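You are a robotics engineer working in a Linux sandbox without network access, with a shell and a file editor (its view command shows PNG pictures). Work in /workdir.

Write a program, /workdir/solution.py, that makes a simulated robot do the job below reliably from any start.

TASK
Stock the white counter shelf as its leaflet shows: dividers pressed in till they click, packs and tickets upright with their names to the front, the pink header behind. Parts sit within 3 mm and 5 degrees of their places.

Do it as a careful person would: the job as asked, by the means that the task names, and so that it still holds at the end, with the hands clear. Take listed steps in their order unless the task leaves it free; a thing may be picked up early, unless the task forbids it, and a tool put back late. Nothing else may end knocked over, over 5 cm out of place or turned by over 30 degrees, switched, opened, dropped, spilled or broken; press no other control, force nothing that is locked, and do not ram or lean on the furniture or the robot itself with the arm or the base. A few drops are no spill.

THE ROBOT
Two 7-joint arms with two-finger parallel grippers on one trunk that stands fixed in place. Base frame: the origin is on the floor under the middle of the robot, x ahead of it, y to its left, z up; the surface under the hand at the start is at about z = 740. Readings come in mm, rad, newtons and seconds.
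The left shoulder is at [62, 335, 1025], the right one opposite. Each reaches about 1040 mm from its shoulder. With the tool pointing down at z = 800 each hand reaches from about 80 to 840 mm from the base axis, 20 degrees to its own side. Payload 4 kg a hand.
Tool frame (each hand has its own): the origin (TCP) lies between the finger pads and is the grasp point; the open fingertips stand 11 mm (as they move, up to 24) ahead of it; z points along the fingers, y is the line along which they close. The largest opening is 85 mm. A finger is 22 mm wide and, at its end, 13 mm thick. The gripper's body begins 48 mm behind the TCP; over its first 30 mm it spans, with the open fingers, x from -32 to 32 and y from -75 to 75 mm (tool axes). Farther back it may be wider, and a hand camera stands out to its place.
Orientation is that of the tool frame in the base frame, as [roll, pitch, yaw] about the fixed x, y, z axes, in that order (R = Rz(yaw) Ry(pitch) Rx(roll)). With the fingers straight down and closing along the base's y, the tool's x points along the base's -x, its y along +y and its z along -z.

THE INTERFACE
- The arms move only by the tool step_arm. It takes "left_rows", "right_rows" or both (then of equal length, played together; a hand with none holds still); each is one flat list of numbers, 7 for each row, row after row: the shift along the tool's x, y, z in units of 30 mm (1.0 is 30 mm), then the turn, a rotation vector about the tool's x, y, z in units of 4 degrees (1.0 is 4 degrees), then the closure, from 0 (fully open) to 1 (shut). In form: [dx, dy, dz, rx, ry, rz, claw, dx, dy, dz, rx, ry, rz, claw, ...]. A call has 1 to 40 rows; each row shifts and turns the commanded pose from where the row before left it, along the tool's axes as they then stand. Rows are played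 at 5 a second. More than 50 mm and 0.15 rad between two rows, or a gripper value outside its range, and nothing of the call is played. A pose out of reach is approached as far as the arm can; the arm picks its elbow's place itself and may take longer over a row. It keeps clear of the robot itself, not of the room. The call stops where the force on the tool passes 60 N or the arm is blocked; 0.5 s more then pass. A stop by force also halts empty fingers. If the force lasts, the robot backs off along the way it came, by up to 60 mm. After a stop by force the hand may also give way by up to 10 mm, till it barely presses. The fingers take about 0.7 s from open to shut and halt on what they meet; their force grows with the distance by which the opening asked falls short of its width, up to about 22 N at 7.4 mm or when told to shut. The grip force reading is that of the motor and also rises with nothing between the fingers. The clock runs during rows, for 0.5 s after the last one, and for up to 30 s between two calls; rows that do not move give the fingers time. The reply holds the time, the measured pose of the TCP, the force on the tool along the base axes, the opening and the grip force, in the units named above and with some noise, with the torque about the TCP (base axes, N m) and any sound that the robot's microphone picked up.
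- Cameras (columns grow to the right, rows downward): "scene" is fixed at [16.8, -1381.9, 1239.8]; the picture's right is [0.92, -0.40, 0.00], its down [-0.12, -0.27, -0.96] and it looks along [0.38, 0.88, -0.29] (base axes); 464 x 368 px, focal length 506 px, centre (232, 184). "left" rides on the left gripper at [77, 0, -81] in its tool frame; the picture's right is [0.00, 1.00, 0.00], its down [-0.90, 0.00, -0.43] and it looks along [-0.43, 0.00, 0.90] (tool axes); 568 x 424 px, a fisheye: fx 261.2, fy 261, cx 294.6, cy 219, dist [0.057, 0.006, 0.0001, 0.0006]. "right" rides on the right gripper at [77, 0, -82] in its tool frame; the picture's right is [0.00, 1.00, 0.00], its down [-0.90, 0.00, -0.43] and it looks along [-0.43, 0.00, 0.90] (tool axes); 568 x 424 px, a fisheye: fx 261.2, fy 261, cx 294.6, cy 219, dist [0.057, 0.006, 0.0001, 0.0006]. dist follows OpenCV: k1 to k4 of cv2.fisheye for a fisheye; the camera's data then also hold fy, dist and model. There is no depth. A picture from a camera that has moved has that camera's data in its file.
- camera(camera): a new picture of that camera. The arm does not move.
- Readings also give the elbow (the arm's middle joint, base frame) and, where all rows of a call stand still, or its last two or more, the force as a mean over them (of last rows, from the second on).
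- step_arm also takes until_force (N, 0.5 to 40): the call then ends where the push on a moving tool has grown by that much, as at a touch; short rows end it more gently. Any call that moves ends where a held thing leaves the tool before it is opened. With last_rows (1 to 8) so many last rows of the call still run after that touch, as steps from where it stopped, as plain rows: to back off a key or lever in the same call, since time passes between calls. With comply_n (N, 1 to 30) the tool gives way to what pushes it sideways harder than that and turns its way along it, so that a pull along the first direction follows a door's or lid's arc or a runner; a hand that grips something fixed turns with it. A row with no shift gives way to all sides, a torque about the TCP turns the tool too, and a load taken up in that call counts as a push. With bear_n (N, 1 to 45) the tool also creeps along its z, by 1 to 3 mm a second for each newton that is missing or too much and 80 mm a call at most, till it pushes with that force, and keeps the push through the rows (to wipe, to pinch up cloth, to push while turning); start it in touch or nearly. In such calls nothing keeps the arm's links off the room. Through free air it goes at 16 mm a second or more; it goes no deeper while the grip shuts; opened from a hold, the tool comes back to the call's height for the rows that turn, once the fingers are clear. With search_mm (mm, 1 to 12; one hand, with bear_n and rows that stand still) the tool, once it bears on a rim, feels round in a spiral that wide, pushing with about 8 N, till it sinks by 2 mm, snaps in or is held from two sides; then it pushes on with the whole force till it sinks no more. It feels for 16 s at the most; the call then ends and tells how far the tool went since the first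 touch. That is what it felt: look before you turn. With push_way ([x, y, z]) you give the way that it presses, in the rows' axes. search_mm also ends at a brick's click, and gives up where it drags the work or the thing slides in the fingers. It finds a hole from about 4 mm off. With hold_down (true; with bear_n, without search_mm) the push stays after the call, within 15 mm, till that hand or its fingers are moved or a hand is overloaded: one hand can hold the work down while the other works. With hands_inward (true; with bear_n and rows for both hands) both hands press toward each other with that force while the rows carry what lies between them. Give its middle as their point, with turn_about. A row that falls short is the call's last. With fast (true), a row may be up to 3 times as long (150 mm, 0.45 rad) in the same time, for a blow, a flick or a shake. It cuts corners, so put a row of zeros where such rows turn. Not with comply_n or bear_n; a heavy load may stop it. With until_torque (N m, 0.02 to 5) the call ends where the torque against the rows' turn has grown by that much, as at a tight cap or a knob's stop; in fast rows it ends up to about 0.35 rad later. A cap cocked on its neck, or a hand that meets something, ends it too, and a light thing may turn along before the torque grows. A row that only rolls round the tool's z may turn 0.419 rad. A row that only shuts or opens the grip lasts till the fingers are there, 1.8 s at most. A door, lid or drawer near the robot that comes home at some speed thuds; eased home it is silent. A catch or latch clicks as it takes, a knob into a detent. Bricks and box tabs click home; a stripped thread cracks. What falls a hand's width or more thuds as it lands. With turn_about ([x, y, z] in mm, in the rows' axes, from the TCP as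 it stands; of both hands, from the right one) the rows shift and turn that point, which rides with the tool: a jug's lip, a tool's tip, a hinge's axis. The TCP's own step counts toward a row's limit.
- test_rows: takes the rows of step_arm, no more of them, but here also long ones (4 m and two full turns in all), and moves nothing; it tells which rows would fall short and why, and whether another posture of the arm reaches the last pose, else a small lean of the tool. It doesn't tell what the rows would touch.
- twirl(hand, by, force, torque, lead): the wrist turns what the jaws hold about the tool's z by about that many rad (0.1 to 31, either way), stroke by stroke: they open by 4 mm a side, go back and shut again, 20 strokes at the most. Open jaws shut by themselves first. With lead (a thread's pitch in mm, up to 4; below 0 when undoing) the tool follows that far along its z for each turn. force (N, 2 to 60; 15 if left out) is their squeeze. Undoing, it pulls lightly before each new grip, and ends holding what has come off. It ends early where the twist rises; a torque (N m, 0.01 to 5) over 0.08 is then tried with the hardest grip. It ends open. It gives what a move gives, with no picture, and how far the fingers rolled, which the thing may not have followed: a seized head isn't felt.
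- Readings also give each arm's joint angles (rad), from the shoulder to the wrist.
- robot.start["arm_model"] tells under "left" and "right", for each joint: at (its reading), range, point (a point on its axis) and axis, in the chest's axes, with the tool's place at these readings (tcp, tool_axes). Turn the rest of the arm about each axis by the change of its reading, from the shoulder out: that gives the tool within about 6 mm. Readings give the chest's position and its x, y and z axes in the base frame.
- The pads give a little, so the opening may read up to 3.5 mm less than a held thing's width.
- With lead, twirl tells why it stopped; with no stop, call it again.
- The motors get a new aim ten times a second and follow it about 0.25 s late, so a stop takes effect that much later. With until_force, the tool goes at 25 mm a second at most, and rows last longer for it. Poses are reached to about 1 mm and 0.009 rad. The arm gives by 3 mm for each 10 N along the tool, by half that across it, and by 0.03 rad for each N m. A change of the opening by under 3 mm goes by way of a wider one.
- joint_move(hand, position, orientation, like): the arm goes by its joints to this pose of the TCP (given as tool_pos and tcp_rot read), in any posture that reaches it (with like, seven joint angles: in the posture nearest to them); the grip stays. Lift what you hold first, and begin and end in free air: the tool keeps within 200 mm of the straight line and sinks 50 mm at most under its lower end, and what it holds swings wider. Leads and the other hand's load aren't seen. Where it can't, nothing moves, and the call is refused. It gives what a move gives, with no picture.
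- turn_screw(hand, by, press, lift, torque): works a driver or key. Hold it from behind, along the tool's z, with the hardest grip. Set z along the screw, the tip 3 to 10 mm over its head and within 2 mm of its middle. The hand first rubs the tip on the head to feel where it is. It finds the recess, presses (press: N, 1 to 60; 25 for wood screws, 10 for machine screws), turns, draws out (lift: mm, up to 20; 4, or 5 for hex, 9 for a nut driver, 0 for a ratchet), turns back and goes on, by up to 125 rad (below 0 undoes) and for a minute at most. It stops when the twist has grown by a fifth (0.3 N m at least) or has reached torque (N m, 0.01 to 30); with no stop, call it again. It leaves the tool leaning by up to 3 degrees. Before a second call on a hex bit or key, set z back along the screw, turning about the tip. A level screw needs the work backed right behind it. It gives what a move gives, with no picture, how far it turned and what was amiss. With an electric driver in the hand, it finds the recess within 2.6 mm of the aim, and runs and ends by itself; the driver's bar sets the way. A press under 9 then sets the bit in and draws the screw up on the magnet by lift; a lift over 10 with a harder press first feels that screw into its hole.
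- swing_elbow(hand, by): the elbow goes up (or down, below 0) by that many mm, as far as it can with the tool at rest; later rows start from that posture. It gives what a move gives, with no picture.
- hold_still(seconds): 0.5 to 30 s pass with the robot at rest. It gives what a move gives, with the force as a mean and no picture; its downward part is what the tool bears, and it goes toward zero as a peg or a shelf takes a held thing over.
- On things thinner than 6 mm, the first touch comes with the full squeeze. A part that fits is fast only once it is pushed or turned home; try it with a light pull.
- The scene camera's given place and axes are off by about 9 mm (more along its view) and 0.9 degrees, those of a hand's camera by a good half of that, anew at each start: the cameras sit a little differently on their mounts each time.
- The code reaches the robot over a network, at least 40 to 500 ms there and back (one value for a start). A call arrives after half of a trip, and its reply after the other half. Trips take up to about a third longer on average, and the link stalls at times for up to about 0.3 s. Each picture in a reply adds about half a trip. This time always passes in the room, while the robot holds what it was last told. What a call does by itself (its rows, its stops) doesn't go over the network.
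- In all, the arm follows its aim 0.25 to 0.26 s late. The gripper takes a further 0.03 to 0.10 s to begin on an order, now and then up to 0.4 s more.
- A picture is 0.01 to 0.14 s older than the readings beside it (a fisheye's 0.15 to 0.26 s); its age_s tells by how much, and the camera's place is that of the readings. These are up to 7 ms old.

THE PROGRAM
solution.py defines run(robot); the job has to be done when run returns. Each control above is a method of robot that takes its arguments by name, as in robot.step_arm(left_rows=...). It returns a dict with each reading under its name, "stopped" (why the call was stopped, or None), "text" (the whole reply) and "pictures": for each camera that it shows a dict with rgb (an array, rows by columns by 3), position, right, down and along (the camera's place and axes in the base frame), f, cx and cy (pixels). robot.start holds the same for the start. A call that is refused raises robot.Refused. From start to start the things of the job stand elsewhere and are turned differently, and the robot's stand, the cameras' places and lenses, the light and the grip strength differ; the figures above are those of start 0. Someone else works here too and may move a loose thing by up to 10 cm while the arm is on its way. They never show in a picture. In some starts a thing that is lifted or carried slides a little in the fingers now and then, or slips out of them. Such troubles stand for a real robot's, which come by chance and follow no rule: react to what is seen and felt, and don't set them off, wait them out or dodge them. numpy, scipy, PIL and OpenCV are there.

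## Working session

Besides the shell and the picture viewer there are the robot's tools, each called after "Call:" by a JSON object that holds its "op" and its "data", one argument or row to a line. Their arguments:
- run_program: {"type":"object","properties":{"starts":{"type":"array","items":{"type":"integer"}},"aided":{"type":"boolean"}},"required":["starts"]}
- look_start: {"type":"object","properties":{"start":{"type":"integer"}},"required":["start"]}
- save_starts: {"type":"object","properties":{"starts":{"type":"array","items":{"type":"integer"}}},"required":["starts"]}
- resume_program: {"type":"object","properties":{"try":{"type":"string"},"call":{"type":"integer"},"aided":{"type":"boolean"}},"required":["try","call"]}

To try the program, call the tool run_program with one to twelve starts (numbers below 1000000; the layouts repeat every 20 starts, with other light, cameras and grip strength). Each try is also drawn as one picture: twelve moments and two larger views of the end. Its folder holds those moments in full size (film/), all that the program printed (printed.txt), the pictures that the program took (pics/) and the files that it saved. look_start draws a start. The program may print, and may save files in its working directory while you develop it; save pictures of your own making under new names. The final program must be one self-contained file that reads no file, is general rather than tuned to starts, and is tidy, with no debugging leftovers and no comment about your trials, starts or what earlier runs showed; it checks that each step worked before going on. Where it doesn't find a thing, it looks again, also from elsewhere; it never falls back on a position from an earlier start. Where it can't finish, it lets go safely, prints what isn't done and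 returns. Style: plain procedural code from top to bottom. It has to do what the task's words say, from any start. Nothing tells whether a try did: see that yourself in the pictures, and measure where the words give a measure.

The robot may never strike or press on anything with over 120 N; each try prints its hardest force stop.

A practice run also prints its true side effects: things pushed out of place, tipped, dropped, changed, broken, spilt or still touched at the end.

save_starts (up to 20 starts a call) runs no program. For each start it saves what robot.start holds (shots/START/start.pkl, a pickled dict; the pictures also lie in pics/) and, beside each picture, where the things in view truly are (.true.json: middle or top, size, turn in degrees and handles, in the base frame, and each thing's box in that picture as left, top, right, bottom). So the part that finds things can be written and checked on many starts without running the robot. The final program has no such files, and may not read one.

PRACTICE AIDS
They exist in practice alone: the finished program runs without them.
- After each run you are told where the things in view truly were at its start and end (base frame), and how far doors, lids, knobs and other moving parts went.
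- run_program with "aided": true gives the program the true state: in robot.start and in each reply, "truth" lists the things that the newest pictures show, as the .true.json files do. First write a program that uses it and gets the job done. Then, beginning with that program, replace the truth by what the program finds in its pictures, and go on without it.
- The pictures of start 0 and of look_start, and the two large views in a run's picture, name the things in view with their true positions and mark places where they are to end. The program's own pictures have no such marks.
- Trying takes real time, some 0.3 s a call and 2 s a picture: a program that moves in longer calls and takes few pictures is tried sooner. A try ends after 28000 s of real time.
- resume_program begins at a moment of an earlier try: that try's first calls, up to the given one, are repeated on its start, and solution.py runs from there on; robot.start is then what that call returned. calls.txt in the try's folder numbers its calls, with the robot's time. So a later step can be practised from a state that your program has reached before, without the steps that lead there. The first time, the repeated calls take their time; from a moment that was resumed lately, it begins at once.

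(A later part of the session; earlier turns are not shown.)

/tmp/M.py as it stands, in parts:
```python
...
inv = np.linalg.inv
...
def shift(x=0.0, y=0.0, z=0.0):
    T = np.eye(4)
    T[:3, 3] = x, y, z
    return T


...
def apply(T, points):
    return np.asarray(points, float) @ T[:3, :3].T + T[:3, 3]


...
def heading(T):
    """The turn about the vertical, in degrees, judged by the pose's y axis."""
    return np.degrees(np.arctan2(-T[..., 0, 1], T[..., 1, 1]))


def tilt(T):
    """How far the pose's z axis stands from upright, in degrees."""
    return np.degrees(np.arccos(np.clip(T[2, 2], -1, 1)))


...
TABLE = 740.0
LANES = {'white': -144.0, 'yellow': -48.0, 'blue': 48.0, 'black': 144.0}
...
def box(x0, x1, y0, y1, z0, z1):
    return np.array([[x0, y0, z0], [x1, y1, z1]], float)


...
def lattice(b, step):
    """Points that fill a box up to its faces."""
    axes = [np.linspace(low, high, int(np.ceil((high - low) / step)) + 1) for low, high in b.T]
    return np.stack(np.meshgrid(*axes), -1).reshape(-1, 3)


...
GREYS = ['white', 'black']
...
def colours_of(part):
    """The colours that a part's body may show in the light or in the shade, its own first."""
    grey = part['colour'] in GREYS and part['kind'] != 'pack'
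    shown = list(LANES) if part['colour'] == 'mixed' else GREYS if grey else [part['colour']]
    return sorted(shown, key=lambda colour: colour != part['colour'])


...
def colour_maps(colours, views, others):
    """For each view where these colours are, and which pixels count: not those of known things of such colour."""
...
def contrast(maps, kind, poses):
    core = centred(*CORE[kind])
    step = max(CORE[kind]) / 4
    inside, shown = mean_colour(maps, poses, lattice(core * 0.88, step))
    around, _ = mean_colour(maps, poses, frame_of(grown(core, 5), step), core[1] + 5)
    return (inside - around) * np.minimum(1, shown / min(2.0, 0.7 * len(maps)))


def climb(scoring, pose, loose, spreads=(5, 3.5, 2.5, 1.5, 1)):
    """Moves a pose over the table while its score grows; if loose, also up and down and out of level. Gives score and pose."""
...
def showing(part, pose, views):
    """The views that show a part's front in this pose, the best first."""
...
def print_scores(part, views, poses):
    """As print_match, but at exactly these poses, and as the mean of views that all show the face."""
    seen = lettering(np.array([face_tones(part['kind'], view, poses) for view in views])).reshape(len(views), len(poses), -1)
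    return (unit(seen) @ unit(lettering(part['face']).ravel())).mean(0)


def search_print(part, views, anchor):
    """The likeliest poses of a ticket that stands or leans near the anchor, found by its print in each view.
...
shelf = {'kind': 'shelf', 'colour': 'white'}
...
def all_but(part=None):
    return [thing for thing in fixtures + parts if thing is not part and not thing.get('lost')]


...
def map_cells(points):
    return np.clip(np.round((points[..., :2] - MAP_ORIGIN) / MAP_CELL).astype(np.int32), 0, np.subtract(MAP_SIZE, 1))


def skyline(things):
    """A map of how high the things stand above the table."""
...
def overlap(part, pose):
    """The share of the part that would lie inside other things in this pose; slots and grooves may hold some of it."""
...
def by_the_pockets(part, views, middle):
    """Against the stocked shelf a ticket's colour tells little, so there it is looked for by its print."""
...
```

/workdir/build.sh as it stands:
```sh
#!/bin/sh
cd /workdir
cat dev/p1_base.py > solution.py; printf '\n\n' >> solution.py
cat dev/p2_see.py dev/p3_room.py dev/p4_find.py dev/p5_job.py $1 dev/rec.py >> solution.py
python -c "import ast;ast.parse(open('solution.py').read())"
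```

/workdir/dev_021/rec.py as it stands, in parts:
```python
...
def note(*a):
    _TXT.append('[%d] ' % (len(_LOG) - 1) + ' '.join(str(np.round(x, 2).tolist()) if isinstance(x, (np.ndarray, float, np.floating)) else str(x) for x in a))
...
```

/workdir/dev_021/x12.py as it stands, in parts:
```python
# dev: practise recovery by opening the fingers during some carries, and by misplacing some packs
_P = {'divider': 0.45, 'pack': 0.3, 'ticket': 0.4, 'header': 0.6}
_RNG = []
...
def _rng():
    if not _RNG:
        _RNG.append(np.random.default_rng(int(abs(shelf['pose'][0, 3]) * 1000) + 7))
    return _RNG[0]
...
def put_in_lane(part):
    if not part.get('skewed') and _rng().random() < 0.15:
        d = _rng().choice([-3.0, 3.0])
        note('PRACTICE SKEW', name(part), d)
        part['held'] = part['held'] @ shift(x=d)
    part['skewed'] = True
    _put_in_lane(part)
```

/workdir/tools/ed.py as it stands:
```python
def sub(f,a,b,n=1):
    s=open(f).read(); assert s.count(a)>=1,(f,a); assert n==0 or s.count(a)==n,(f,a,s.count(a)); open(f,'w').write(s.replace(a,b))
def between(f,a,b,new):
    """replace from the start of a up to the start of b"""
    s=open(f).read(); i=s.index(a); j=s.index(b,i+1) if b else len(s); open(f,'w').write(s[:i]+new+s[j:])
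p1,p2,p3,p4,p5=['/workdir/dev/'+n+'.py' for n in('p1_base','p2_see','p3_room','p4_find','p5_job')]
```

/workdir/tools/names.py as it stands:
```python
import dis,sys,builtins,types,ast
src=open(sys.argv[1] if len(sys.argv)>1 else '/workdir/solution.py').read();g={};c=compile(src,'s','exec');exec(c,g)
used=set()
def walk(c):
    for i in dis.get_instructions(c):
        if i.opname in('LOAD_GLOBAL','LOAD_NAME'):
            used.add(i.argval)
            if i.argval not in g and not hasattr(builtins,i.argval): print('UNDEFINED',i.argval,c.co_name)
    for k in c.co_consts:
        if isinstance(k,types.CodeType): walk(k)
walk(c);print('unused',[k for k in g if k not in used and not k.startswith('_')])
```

View /workdir/view/a.png

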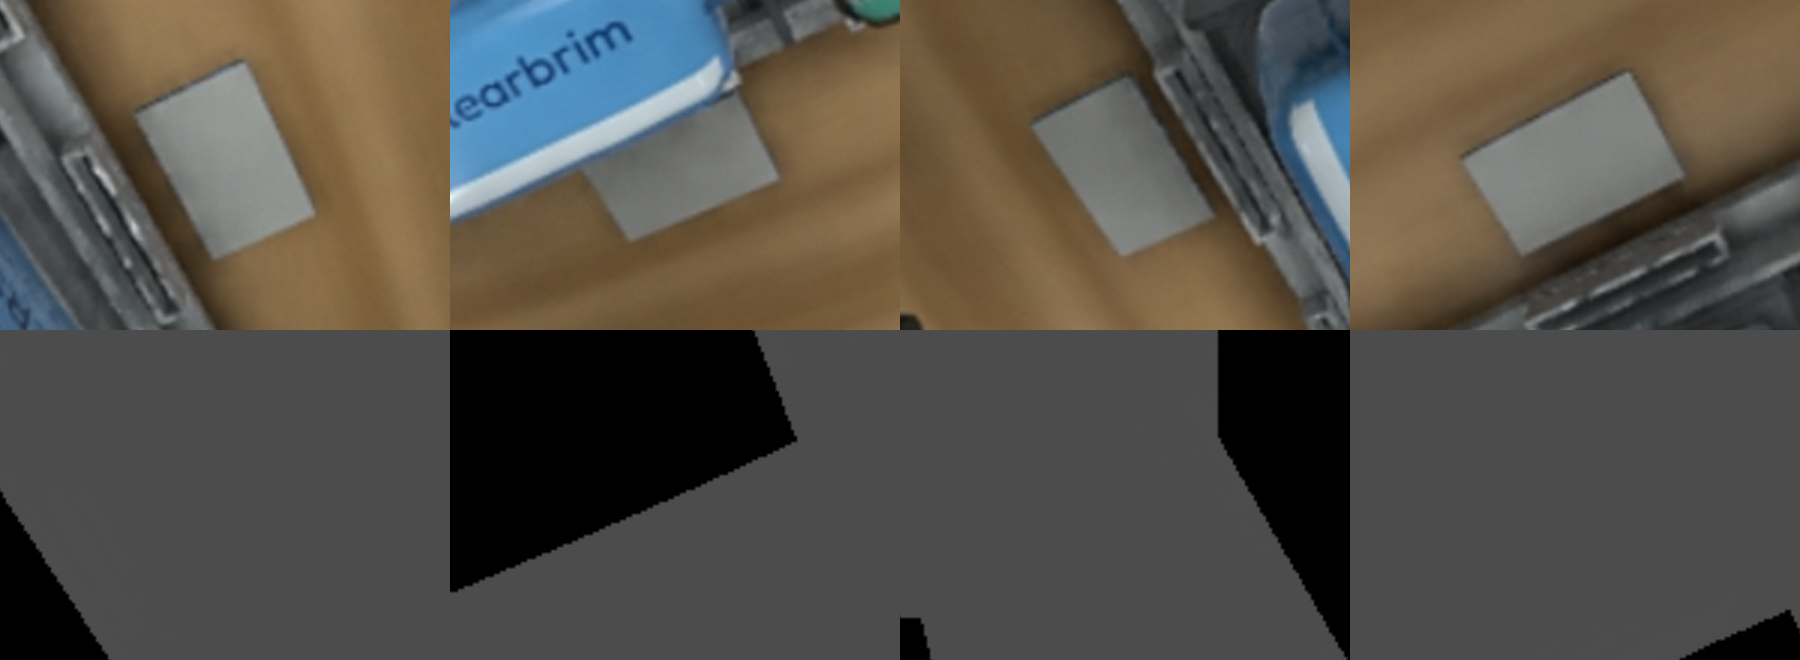

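```bash
cd /workdir/tools; python - <<'E'
from ed import *
between(p2,'def colours_of(part):','def likeness','''def colours_of(part):
    """The colours that a part's body may show in the light or in the shade, its own first; a ticket's back is grey."""
    own = list(LANES) if part['colour'] == 'mixed' else [part['colour']]
    return own + [grey for grey in GREYS if part['kind'] in ('divider', 'ticket') and grey not in own]


''')
E
(OMP_NUM_THREADS=1 V=1 python t34.py "ticket" 021_start0 > /tmp/a0.txt 2>&1 &  OMP_NUM_THREADS=1 V=1 python t34.py "ticket" 021_start3 > /tmp/a3.txt 2>&1; wait); cat /tmp/a0.txt /tmp/a3.txt | grep -v "print hits" | cut -c1-200
```

```text
021_start0 pack faces [True, False, True, True, True, False, True, True]
      ['by print', [422.12, -120.44, 755.86], -92.58, 3.89, 1, 0.72]
      ['by print', [418.54, -118.44, 765.04], -92.66, 4.8, 1, 0.8899999856948853]
      ['by print', [413.49, -115.75, 775.98], -90.08, 4.12, 1, 0.8600000143051147]
      ['by print', [420.58, -119.49, 759.09], -91.36, 3.6, 1, 0.8899999856948853]
      ['by print', [417.43, -117.83, 767.31], -90.87, 3.23, 1, 0.8899999856948853]
      ['by print', [409.89, -114.29, 785.58], -87.02, 7.24, 1, 0.7699999809265137]
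      ['by print', [420.4, -120.09, 757.87], -97.33, 11.71, 2, 0.47]
      ['by print', [417.75, -118.39, 763.05], -86.15, 10.13, 2, 0.5600000023841858]
      ['by print', [410.43, -114.22, 782.49], -91.58, 3.28, 2, 0.550000011920929]
696 yellow ticket 0.89 [ 418.5 -118.4  765. ] -93 5 x [-0.  -1.   0.1] | true ([421.0, -121.0, 758.0], -94.0, 0) [0.91, -1.0, -1.0, 0.3] 4s
      ['by print', [423.81, -89.4, 763.86], -106.48, 16.07, 3, 0.3700000047683716]
      ['by print', [423.08, -89.89, 761.86], -107.92, 18.12, 3, 0.3799999952316284]
      ['by print', [414.99, -75.67, 778.27], -106.09, 14.09, 3, 0.3700000047683716]
      ['by print', [429.82, -95.43, 755.06], -104.64, 3.12, 1, 0.3]
      ['by print', [427.65, -92.03, 757.57], -94.68, 12.3, 1, 0.45]
      ['by print', [418.45, -79.21, 780.61], -111.32, 5.08, 1, 0.5199999809265137]
705 yellow ticket 0.52 [570.6 -32.8 778. ] -94 0 x [-0.1 -1.   0. ] | true ([421.0, -121.0, 758.0], -94.0, 0) [-1.0, -1.0, -1.0, -1.0] 5s
      ['by print', [420.96, -119.76, 759.48], -94.01, 4.17, 1, 0.7799999713897705]
      ['by print', [419.26, -118.89, 765.72], -93.19, 9.51, 1, 0.7699999809265137]
      ['by print', [415.82, -117.48, 776.63], -93.99, 6.17, 1, 0.75]
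714 yellow ticket 0.78 [ 421.  -119.8  759.5] -94 4 x [-0.1 -1.   0. ] | true ([421.0, -121.0, 758.0], -94.0, 0) [0.8, 0.26, -0.1, 0.29] 4s
      ['by print', [421.69, -119.81, 757.73], -93.54, 2.31, 1, 0.9399999976158142]
      ['by print', [419.44, -118.98, 762.84], -92.74, 3.34, 1, 0.9300000071525574]
      ['by print', [411.95, -116.56, 779.88], -92.6, 5.5, 1, 0.8500000238418579]
      ['by print', [420.19, -119.73, 759.51], -94.48, 6.76, 2, 0.6100000143051147]
      ['by print', [417.57, -118.49, 763.57], -86.96, 11.38, 2, 0.550000011920929]
      ['by print', [409.36, -116.49, 783.73], -96.92, 14.6, 2, 0.4699999988079071]
      ['by print', [422.04, -120.15, 756.65], -94.05, 4.93, 1, 0.79]
      ['by print', [421.61, -119.64, 757.44], -93.25, 1.37, 1, 0.9399999976158142]
      ['by print', [412.73, -116.41, 778.44], -89.27, 6.05, 1, 0.8700000047683716]
723 yellow ticket 0.94 [ 421.7 -119.8  757.7] -94 0 x [-0.1 -1.   0. ] | true ([421.0, -121.0, 758.0], -94.0, 0) [0.95, -1.0, -1.0, 0.32] 6s
      ['by print', [430.66, -332.34, 757.51], -101.19, 17.27, 2, 0.32]
      ['by print', [423.36, -325.43, 772.84], -103.14, 10.31, 2, 0.5699999928474426]
      ['by print', [424.49, -324.67, 779.88], -90.32, 4.14, 2, 0.6499999761581421]
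829 black ticket 0.65 [ 424.5 -324.7  779.9] -90 4 x [-0. -1.  0.] | true ([424.0, -291.0, 769.0], -93.0, 0) [0.71, 0.42, 0.35, 0.22] 4s
      ['by print', [434.84, -314.43, 753.5], -95.17, 15.32, 1, 0.44]
      ['by print', [430.36, -318.35, 765.2], -97.69, 16.69, 2, 0.5]
      ['by print', [424.13, -324.11, 780.73], -88.77, 9.89, 2, 0.5400000214576721]
      ['by print', [420.72, -271.28, 770.21], -100.63, 29.46, 1, 0.6000000238418579]
      ['by print', [421.91, -270.75, 772.58], -99.54, 27.8, 1, 0.6000000238418579]
838 black ticket 0.66 [ 424.4 -291.2  769. ] -93 0 x [-0.1 -1.   0. ] | true ([424.0, -291.0, 769.0], -93.0, 0) [0.66, -0.0, -1.0, -1.0] 4s
      ['by print', [438.19, -341.51, 744.77], -98.97, 13.09, 2, 0.08]
      ['by print', [424.13, -324.68, 780.05], -91.43, 5.18, 2, 0.6700000166893005]
      ['by print', [424.5, -324.42, 778.98], -91.04, 4.75, 2, 0.6600000262260437]
      ['by print', [418.4, -272.69, 765.79], -101.62, 27.64, 1, 0.6100000143051147]
      ['by print', [422.33, -269.07, 776.98], -102.15, 26.57, 1, 0.6000000238418579]
852 black ticket 0.67 [ 424.1 -324.7  780.1] -91 5 x [-0. -1.  0.] | true ([424.0, -291.0, 769.0], -93.0, 0) [0.79, 0.23, 0.33, 0.25] 5s
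021_start3 pack faces [True, False, True, False, True, False, True, False]
      ['by print', [498.16, -150.73, 745.86], -84.36, 71.6, 2, 0.23000000417232513]
      ['by print', [508.19, -159.93, 757.64], -86.74, 71.96, 2, 0.18]
      ['by print', [506.09, -186.04, 765.31], -95.76, 40.03, 2, 0.2199999988079071]
      ['by print', [513.94, -193.56, 761.76], -100.19, 54.21, 2, 0.09]
514 blue ticket 0.83 [ 468.5 -193.1  740.9] -114 86 x [ 0. -1. -0.] | true ([469.0, -192.0, 741.0], -89.0, 90) [-1.0, 0.42, -0.13, -1.0] 4s
529 blue ticket 0.90 [ 452.5 -185.6  741.7] -92 85 x [ 0. -1. -0.] | true ([452.0, -185.0, 741.0], -89.0, 90) [-1.0, 0.34, 0.26, -1.0] 4s
      ['by print', [494.08, -28.15, 747.83], -97.18, 23.81, 2, 0.21]
      ['by print', [477.57, -4.14, 769.56], -89.05, 31.7, 2, 0.3799999952316284]
      ['by print', [465.6, -24.11, 787.05], -89.52, 22.27, 2, 0.4000000059604645]
      ['by print', [508.03, 54.1, 755.11], -98.23, 3.61, 4, 0.28]
      ['by print', [488.04, 59.9, 774.17], -95.88, 14.32, 4, 0.3199999928474426]
      ['by print', [488.4, 59.46, 773.03], -95.98, 11.45, 4, 0.3199999928474426]
      ['by print', [504.2, 55.02, 752.45], -82.52, 80.85, 3, 0.36000001430511475]
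      ['by print', [502.14, 55.15, 755.65], 113.72, 96.23, 3, 0.4300000071525574]
      ['by print', [491.57, 59.33, 770.17], -90.74, 80.16, 4, 0.23999999463558197]
578 white ticket 0.78 [336.6  -3.  766. ] -90 0 x [ 0. -1.  0.] | true ([337.0, -2.0, 766.0], -90.0, 0) [0.88, 0.35, -0.0, -0.08] 6s
      ['by print', [539.76, 64.23, 737.66], 176.42, 77.8, 1, -0.06]
      ['by print', [523.13, 8.63, 772.45], -105.12, 3.78, 3, 0.01]
      ['by print', [507.13, -37.72, 754.52], -68.37, 17.23, 2, 0.32]
      ['by print', [491.84, -36.98, 766.42], -61.67, 23.61, 2, 0.27000001072883606]
      ['by print', [457.89, -35.02, 793.06], -72.61, 21.73, 2, 0.41999998688697815]
587 white ticket 0.84 [337.1  -3.  765.9] -90 0 x [ 0. -1. -0.] | true ([337.0, -2.0, 766.0], -90.0, 0) [0.91, 0.32, -0.1, -0.11] 4s
      ['by print', [514.91, 46.43, 757.05], -105.4, 19.91, 3, 0.38]
      ['by print', [510.7, 47.28, 761.01], -103.8, 13.51, 3, 0.43]
      ['by print', [485.74, 44.5, 784.6], -127.18, 12.41, 4, 0.25]
      ['by print', [532.31, 48.58, 751.71], -130.39, 2.99, 2, 0.23]
      ['by print', [515.28, 46.16, 760.08], -107.48, 22.42, 2, 0.47]
      ['by print', [480.92, 43.67, 793.53], -134.32, 30.19, 2, 0.46000000834465027]
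      ['by print', [512.56, 47.33, 757.41], -96.01, 13.8, 4, 0.38]
      ['by print', [511.98, 48.21, 759.69], -91.59, 4.9, 4, 0.4300000071525574]
      ['by print', [494.98, 60.51, 778.2], -92.38, 8.09, 4, 0.23999999463558197]
596 black ticket 0.65 [338.2  72.1 762.8] -87 0 x [ 0.1 -1.   0. ] | true ([337.0, 73.0, 766.0], -90.0, 0) [0.86, 0.07, -0.01, -0.07] 6s
      ['by print', [530.13, -339.64, 782.47], -78.8, 3.54, 2, 0.3700000047683716]
614 black ticket 0.82 [ 438.4 -176.2  758. ] -89 0 x [ 0. -1.  0.] | true ([439.0, -176.0, 758.0], -89.0, 0) [-1.0, 0.11, -0.06, -1.0] 4s
      ['by print', [438.8, -175.43, 754.62], -95.17, 25.55, 3, 0.25]
      ['by print', [436.02, -174.86, 763.24], -91.66, 24.15, 3, 0.28999999165534973]
      ['by print', [427.44, -172.83, 778.01], -103.97, 16.12, 3, 0.20999999344348907]
      ['by print', [501.66, -166.85, 759.19], -106.7, 18.27, 1, 0.5699999928474426]
      ['by print', [495.99, -166.42, 764.35], -110.52, 14.22, 1, 0.5600000023841858]
      ['by print', [486.72, -164.7, 776.0], -106.46, 23.57, 1, 0.5799999833106995]
623 black ticket 0.84 [ 438.8 -176.2  758. ] -89 0 x [ 0. -1.  0.] | true ([439.0, -176.0, 758.0], -89.0, 0) [0.92, 0.01, 0.07, -0.05] 5s
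      ['by print', [499.09, -294.7, 762.17], -59.76, 27.23, 2, 0.35]
      ['by print', [498.12, -293.76, 766.49], -58.86, 19.94, 2, 0.3499999940395355]
      ['by print', [505.7, -297.92, 791.03], -56.55, 27.16, 2, 0.20000000298023224]
      ['by print', [510.92, -289.79, 767.85], -87.69, 1.94, 2, 0.7599999904632568]
      ['by print', [511.09, -289.74, 768.41], -89.16, 0.55, 2, 0.7900000214576721]
      ['by print', [505.03, -285.12, 781.41], -89.63, 3.75, 2, 0.47999998927116394]
      ['by print', [517.47, -282.54, 750.53], -88.29, 4.65, 2, 0.29]
      ['by print', [511.11, -289.64, 768.36], -88.96, 0.39, 2, 0.7900000214576721]
      ['by print', [511.28, -290.5, 766.41], -92.89, 11.08, 2, 0.7300000190734863]
678 black ticket 0.79 [ 511.1 -289.6  768.4] -89 0 x [ 0. -1. -0.] | true ([511.0, -290.0, 769.0], -89.0, 0) [0.86, -1.0, -1.0, 0.07] 4s
      ['by print', [516.94, -295.14, 756.29], -93.75, 13.83, 2, 0.38]
      ['by print', [510.8, -289.6, 768.26], -90.35, 3.45, 2, 0.7900000214576721]
      ['by print', [504.32, -284.61, 780.15], -88.54, 2.83, 2, 0.5199999809265137]
      ['by print', [517.52, -280.9, 752.03], -79.1, 3.85, 2, 0.27]
      ['by print', [510.46, -289.85, 769.29], -90.02, 3.69, 2, 0.7900000214576721]
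      ['by print', [504.95, -295.81, 780.77], -89.7, 5.03, 2, 0.4099999964237213]
687 black ticket 0.79 [ 510.5 -289.9  769.3] -90 4 x [-0.  -1.   0.1] | true ([511.0, -290.0, 769.0], -89.0, 0) [0.84, -1.0, -1.0, -0.01] 3s
      ['by print', [516.11, -295.0, 756.64], -96.11, 15.93, 2, 0.45]
      ['by print', [510.72, -289.29, 769.02], -85.94, 8.25, 2, 0.7400000095367432]
      ['by print', [504.82, -284.7, 782.72], -88.65, 2.02, 2, 0.5400000214576721]
      ['by print', [509.28, -289.45, 767.0], -87.05, 11.35, 2, 0.6100000143051147]
      ['by print', [510.82, -289.67, 769.42], -88.14, 3.1, 2, 0.7799999713897705]
      ['by print', [502.71, -284.16, 779.47], -88.46, 17.72, 2, 0.4000000059604645]
      ['by print', [508.39, -289.39, 766.86], -85.32, 16.71, 2, 0.5699999928474426]
      ['by print', [508.74, -289.26, 765.5], -84.68, 17.13, 2, 0.5699999928474426]
      ['by print', [502.03, -283.82, 780.25], -86.74, 19.49, 2, 0.4099999964237213]
700 black ticket 0.78 [ 510.8 -289.7  769.4] -88 3 x [ 0. -1. -0.] | true ([511.0, -290.0, 769.0], -89.0, 0) [0.86, -1.0, -1.0, 0.02] 5s
      ['by print', [515.48, -294.76, 757.53], -95.32, 15.6, 2, 0.49]
      ['by print', [510.71, -289.9, 768.75], -89.14, 3.31, 2, 0.7599999904632568]
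      ['by print', [504.85, -284.9, 783.49], -87.7, 2.35, 2, 0.5299999713897705]
      ['by print', [509.42, -265.24, 742.68], -110.09, 7.31, 2, 0.04]
709 black ticket 0.76 [ 510.7 -289.9  768.7] -89 3 x [ 0.  -1.   0.1] | true ([511.0, -290.0, 769.0], -89.0, 0) [0.91, -1.0, -1.0, 0.2] 4s
      ['by print', [552.53, 68.17, 756.71], -145.83, 67.0, 1, 0.31]
      ['by print', [523.75, 11.07, 771.42], -103.32, 9.87, 3, -0.05]
      ['by print', [525.5, 34.53, 767.47], -111.46, 11.74, 3, 0.24]
718 white ticket 0.83 [336.7  -3.8 766. ] -90 0 x [ 0. -1.  0.] | true ([337.0, -3.0, 766.0], -90.0, 0) [0.89, 0.38, -0.02, -0.23] 4s
```

```bash
cd /workdir/tools; python - <<'E'
from ed import *
between(p4,'def by_the_pockets(','def in_the_shelf','''def by_the_pockets(part, views, middle):
    """Against the stocked shelf a ticket's colour tells little, so there it is looked for by its print."""
    anchor = shelf['pose'] @ shift(apply(inv(shelf['pose']), [*middle, 0])[0], -82, 25)
    maps, matches = colour_maps(colours_of(part), views, all_but(part)), [(0, anchor)]
    heights = TABLE + skyline(all_but(part))
    for pose in search_print(part, views, anchor):
        shown = showing(part, pose, views)
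        if shown:
            _, pose = climb(lambda poses: print_scores(part, shown, poses) + 0.2 * contrast(maps, 'ticket', poses),
                            pose, True, (3, 3, 2, 2, 1.5, 1, 1, 0.6, 0.4))
            foot = apply(pose, lattice(box(-28, 28, 0, 0, -18, -18), 4))
            afloat = max(0, (foot[:, 2] - heights[tuple(map_cells(foot).T)]).min())
            matches.append((print_scores(part, shown, pose[None])[0] * (1 - 2.5 * overlap(part, pose)) - 0.01 * afloat - 0.1, pose))
            note('by print', pose[:3, 3], heading(pose), tilt(pose), len(shown), matches[-1][0])
    return max(matches, key=lambda match: match[0])


''')
E
(OMP_NUM_THREADS=1 python t34.py "ticket|header" 021_start0 > /tmp/a0.txt 2>&1 &  OMP_NUM_THREADS=1 python t34.py "ticket|header" 021_start3 021_start11 021_start1 > /tmp/a3.txt 2>&1; wait); cat /tmp/a0.txt /tmp/a3.txt | grep -v "print hits" | cut -c1-200
```

```text
021_start0 pack faces [True, False, True, True, True, False, True, True]
696 yellow ticket 0.79 [ 420.6 -119.5  759.1] -91 4 x [-0.  -1.  -0.1] | true ([421.0, -121.0, 758.0], -94.0, 0) [0.9, -1.0, -1.0, 0.31] 4s
705 yellow ticket 0.52 [570.6 -32.8 778. ] -94 0 x [-0.1 -1.   0. ] | true ([421.0, -121.0, 758.0], -94.0, 0) [-1.0, -1.0, -1.0, -1.0] 5s
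714 yellow ticket 0.68 [ 421.  -119.8  759.5] -94 4 x [-0.1 -1.   0. ] | true ([421.0, -121.0, 758.0], -94.0, 0) [0.8, 0.26, -0.1, 0.29] 4s
723 yellow ticket 0.84 [ 421.7 -119.8  757.7] -94 0 x [-0.1 -1.   0. ] | true ([421.0, -121.0, 758.0], -94.0, 0) [0.95, -1.0, -1.0, 0.32] 6s
771 pink header 0.94 [ 406.7 -219.9  771. ] -90 0 x [ 0. -1.  0.] | true ([407.0, -220.0, 771.0], -90.0, 0) [0.97, 0.97, -0.01, -0.01] 2s
780 pink header 0.93 [ 406.9 -219.6  771. ] -90 0 x [ 0. -1.  0.] | true ([407.0, -220.0, 771.0], -90.0, 0) [0.97, 0.97, 0.08, 0.08] 4s
789 pink header 0.93 [ 406.8 -219.7  771. ] -90 0 x [ 0. -1.  0.] | true ([407.0, -220.0, 771.0], -90.0, 0) [0.97, 0.97, 0.08, 0.08] 3s
798 pink header 0.93 [ 406.8 -219.7  771. ] -90 0 x [ 0. -1.  0.] | true ([407.0, -220.0, 771.0], -90.0, 0) [0.97, 0.97, 0.06, 0.06] 2s
807 pink header 0.93 [ 406.6 -219.6  771. ] -90 0 x [ 0. -1.  0.] | true ([407.0, -220.0, 771.0], -90.0, 0) [0.96, 0.96, 0.07, 0.07] 3s
829 black ticket 0.58 [ 424.4 -291.2  769. ] -93 0 x [-0.1 -1.   0. ] | true ([424.0, -291.0, 769.0], -93.0, 0) [0.58, -0.04, -0.07, -0.17] 4s
838 black ticket 0.66 [ 424.4 -291.2  769. ] -93 0 x [-0.1 -1.   0. ] | true ([424.0, -291.0, 769.0], -93.0, 0) [0.66, -0.0, -1.0, -1.0] 4s
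852 black ticket 0.60 [ 423.9 -290.1  769. ] -93 0 x [-0.1 -1.   0. ] | true ([424.0, -291.0, 769.0], -93.0, 0) [0.62, 0.0, 0.07, 0.01] 5s
021_start3 pack faces [True, False, True, False, True, False, True, False]
514 blue ticket 0.83 [ 468.5 -193.1  740.9] -114 86 x [ 0. -1. -0.] | true ([469.0, -192.0, 741.0], -89.0, 90) [-1.0, 0.42, -0.13, -1.0] 4s
529 blue ticket 0.90 [ 452.5 -185.6  741.7] -92 85 x [ 0. -1. -0.] | true ([452.0, -185.0, 741.0], -89.0, 90) [-1.0, 0.34, 0.26, -1.0] 4s
578 white ticket 0.78 [336.6  -3.  766. ] -90 0 x [ 0. -1.  0.] | true ([337.0, -2.0, 766.0], -90.0, 0) [0.88, 0.35, -0.0, -0.08] 6s
587 white ticket 0.84 [337.1  -3.  765.9] -90 0 x [ 0. -1. -0.] | true ([337.0, -2.0, 766.0], -90.0, 0) [0.91, 0.32, -0.1, -0.11] 4s
596 black ticket 0.65 [338.2  72.1 762.8] -87 0 x [ 0.1 -1.   0. ] | true ([337.0, 73.0, 766.0], -90.0, 0) [0.86, 0.07, -0.01, -0.07] 6s
614 black ticket 0.82 [ 438.4 -176.2  758. ] -89 0 x [ 0. -1.  0.] | true ([439.0, -176.0, 758.0], -89.0, 0) [-1.0, 0.11, -0.06, -1.0] 3s
623 black ticket 0.84 [ 438.8 -176.2  758. ] -89 0 x [ 0. -1.  0.] | true ([439.0, -176.0, 758.0], -89.0, 0) [0.92, 0.01, 0.07, -0.05] 5s
678 black ticket 0.69 [ 511.1 -289.6  768.4] -89 0 x [ 0. -1. -0.] | true ([511.0, -290.0, 769.0], -89.0, 0) [0.86, -1.0, -1.0, 0.07] 5s
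687 black ticket 0.69 [ 510.5 -289.9  769.3] -90 4 x [-0.  -1.   0.1] | true ([511.0, -290.0, 769.0], -89.0, 0) [0.84, -1.0, -1.0, -0.01] 4s
700 black ticket 0.68 [ 510.8 -289.7  769.4] -88 3 x [ 0. -1. -0.] | true ([511.0, -290.0, 769.0], -89.0, 0) [0.86, -1.0, -1.0, 0.02] 5s
709 black ticket 0.71 [ 518.8 -296.2  762.7] -91 33 x [-0.2 -0.9  0.4] | true ([511.0, -290.0, 769.0], -89.0, 0) [-1.0, -1.0, -1.0, -1.0] 3s
718 white ticket 0.83 [336.7  -3.8 766. ] -90 0 x [ 0. -1.  0.] | true ([337.0, -3.0, 766.0], -90.0, 0) [0.89, 0.38, -0.02, -0.23] 4s
761 pink header 0.93 [ 466.2 -222.5  771. ] -90 0 x [-0. -1.  0.] | true ([466.0, -222.0, 771.0], -90.0, 0) [0.95, 0.95, -0.02, -0.02] 3s
778 pink header 0.95 [ 460.8 -198.4  747.6] 94 99 x [ 0.1 -1.   0. ] | true ([461.0, -198.0, 748.0], -85.0, 100) [0.96, 0.96, 0.14, 0.14] 4s
803 pink header 0.89 [ 463.7 -165.2  741.9] -91 87 x [ 0. -1. -0.] | true ([463.0, -165.0, 742.0], -90.0, 90) [0.95, 0.95, 0.28, 0.28] 4s
818 pink header 0.94 [ 429.1 -143.6  741.8] -96 89 x [ 0.1 -1.  -0. ] | true ([429.0, -143.0, 742.0], -86.0, 90) [0.96, 0.96, 0.1, 0.1] 4s
021_start11 pack faces [True, True, True, True, True, True, True, True]
927 black ticket 0.64 [287.   23.5 766. ] -88 0 x [ 0. -1.  0.] | true ([287.0, 23.0, 766.0], -90.0, 0) [0.92, 0.36, 0.14, 0.26] 3s
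936 black ticket 0.73 [287.2  23.4 766. ] -89 0 x [ 0. -1.  0.] | true ([287.0, 23.0, 766.0], -90.0, 0) [0.94, 0.24, 0.05, 0.18] 3s
945 yellow ticket 0.70 [288.2  98.  765.8] -90 0 x [ 0. -1. -0.] | true ([287.0, 98.0, 766.0], -90.0, 0) [0.94, 0.34, -0.25, 0.04] 5s
979 yellow ticket 0.93 [ 434.7 -150.5  769. ] -90 0 x [ 0. -1.  0.] | true ([434.0, -151.0, 769.0], -90.0, 0) [0.93, 0.38, 0.06, 0.27] 6s
988 yellow ticket 0.82 [ 434.7 -150.5  769. ] -90 0 x [ 0. -1.  0.] | true ([434.0, -151.0, 769.0], -90.0, 0) [0.82, 0.26, 0.24, 0.28] 5s
997 yellow ticket 0.67 [ 434.7 -150.5  769. ] -90 0 x [ 0. -1.  0.] | true ([434.0, -151.0, 769.0], -90.0, 0) [0.67, 0.26, 0.01, 0.07] 5s
1006 yellow ticket 0.78 [ 434.7 -150.5  769. ] -90 0 x [ 0. -1.  0.] | true ([434.0, -151.0, 769.0], -90.0, 0) [0.78, 0.31, 0.19, 0.18] 5s
1015 yellow ticket 0.92 [ 434.7 -150.5  769. ] -90 0 x [ 0. -1.  0.] | true ([434.0, -151.0, 769.0], -90.0, 0) [0.92, 0.36, 0.2, 0.2] 5s
1024 yellow ticket 0.82 [ 434.7 -150.5  769. ] -90 0 x [ 0. -1.  0.] | true ([434.0, -151.0, 769.0], -90.0, 0) [0.82, 0.24, 0.23, 0.23] 6s
1033 yellow ticket 0.64 [ 434.7 -150.5  769. ] -90 0 x [ 0. -1.  0.] | true ([434.0, -151.0, 769.0], -90.0, 0) [0.64, 0.42, 0.12, -0.06] 5s
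1042 yellow ticket 0.84 [ 434.7 -150.5  769. ] -90 0 x [ 0. -1.  0.] | true ([434.0, -151.0, 769.0], -90.0, 0) [0.84, 0.33, 0.16, 0.23] 3s
1051 yellow ticket 0.92 [ 434.7 -150.5  769. ] -90 0 x [ 0. -1.  0.] | true ([434.0, -151.0, 769.0], -90.0, 0) [0.92, 0.27, 0.2, 0.29] 4s
1060 yellow ticket 0.77 [ 434.7 -150.5  769. ] -90 0 x [ 0. -1.  0.] | true ([434.0, -151.0, 769.0], -90.0, 0) [0.77, 0.25, 0.27, 0.22] 5s
1069 yellow ticket 0.80 [ 434.7 -150.5  769. ] -90 0 x [ 0. -1.  0.] | true ([434.0, -151.0, 769.0], -90.0, 0) [0.8, 0.25, 0.0, 0.21] 4s
1078 yellow ticket 0.82 [ 434.7 -150.5  769. ] -90 0 x [ 0. -1.  0.] | true ([434.0, -151.0, 769.0], -90.0, 0) [0.82, 0.32, 0.21, 0.05] 5s
1088 yellow ticket 0.79 [ 434.7 -150.5  769. ] -90 0 x [ 0. -1.  0.] | true ([434.0, -151.0, 769.0], -90.0, 0) [0.79, 0.4, 0.28, 0.16] 5s
1104 yellow ticket 0.31 [516.9 -31.5 778. ] -108 0 x [-0.3 -1.   0. ] | true ([434.0, -151.0, 769.0], -90.0, 0) [-1.0, -1.0, -1.0, -1.0] 5s
1113 yellow ticket 0.82 [ 434.7 -150.5  769. ] -90 0 x [ 0. -1.  0.] | true ([434.0, -151.0, 769.0], -90.0, 0) [0.82, 0.32, 0.19, 0.19] 5s
1122 yellow ticket 0.66 [447.9 -46.9 796.9] -90 26 x [ 0. -1. -0.] | true ([434.0, -151.0, 769.0], -90.0, 0) [-1.0, 0.22, 0.22, -1.0] 5s
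1140 black ticket 0.73 [287.3  23.4 766. ] -89 0 x [ 0. -1.  0.] | true ([287.0, 23.0, 766.0], -90.0, 0) [0.94, 0.31, 0.08, -0.05] 3s
021_start1 pack faces [True, True, True, True, True, True, True, True]
```

```bash
cd /workdir/tools; python - <<'E'
from ed import *
sub(p4,"matches.append((print_scores(part, shown, pose[None])[0] * (1 - 2.5 * overlap(part, pose)) - 0.01 * afloat - 0.1, pose))",
 "agreement = print_scores(part, shown, pose[None])[0] * (1 - 2.5 * overlap(part, pose)) - 0.01 * afloat\n            matches.append((2 * agreement - 0.75, pose))")
sub('/workdir/dev/x12.py',"_P = {'divider': 0.45, 'pack': 0.3, 'ticket': 0.4, 'header': 0.6}","_P = {'divider': 0.25, 'pack': 0.15, 'ticket': 0.55, 'header': 0.8}")
sub('/workdir/dev/x12.py',"_rng().random() < 0.15","_rng().random() < 0.08")
E
cd ..; ./build.sh dev/x12.py; python tools/names.py; rm -rf dev_022; cp -r dev dev_022; df -h /workdir | tail -1; du -sh runs
```

```text
unused []
/dev/vda        252G  4.9G   77G   6% /
3.3G	runs
```

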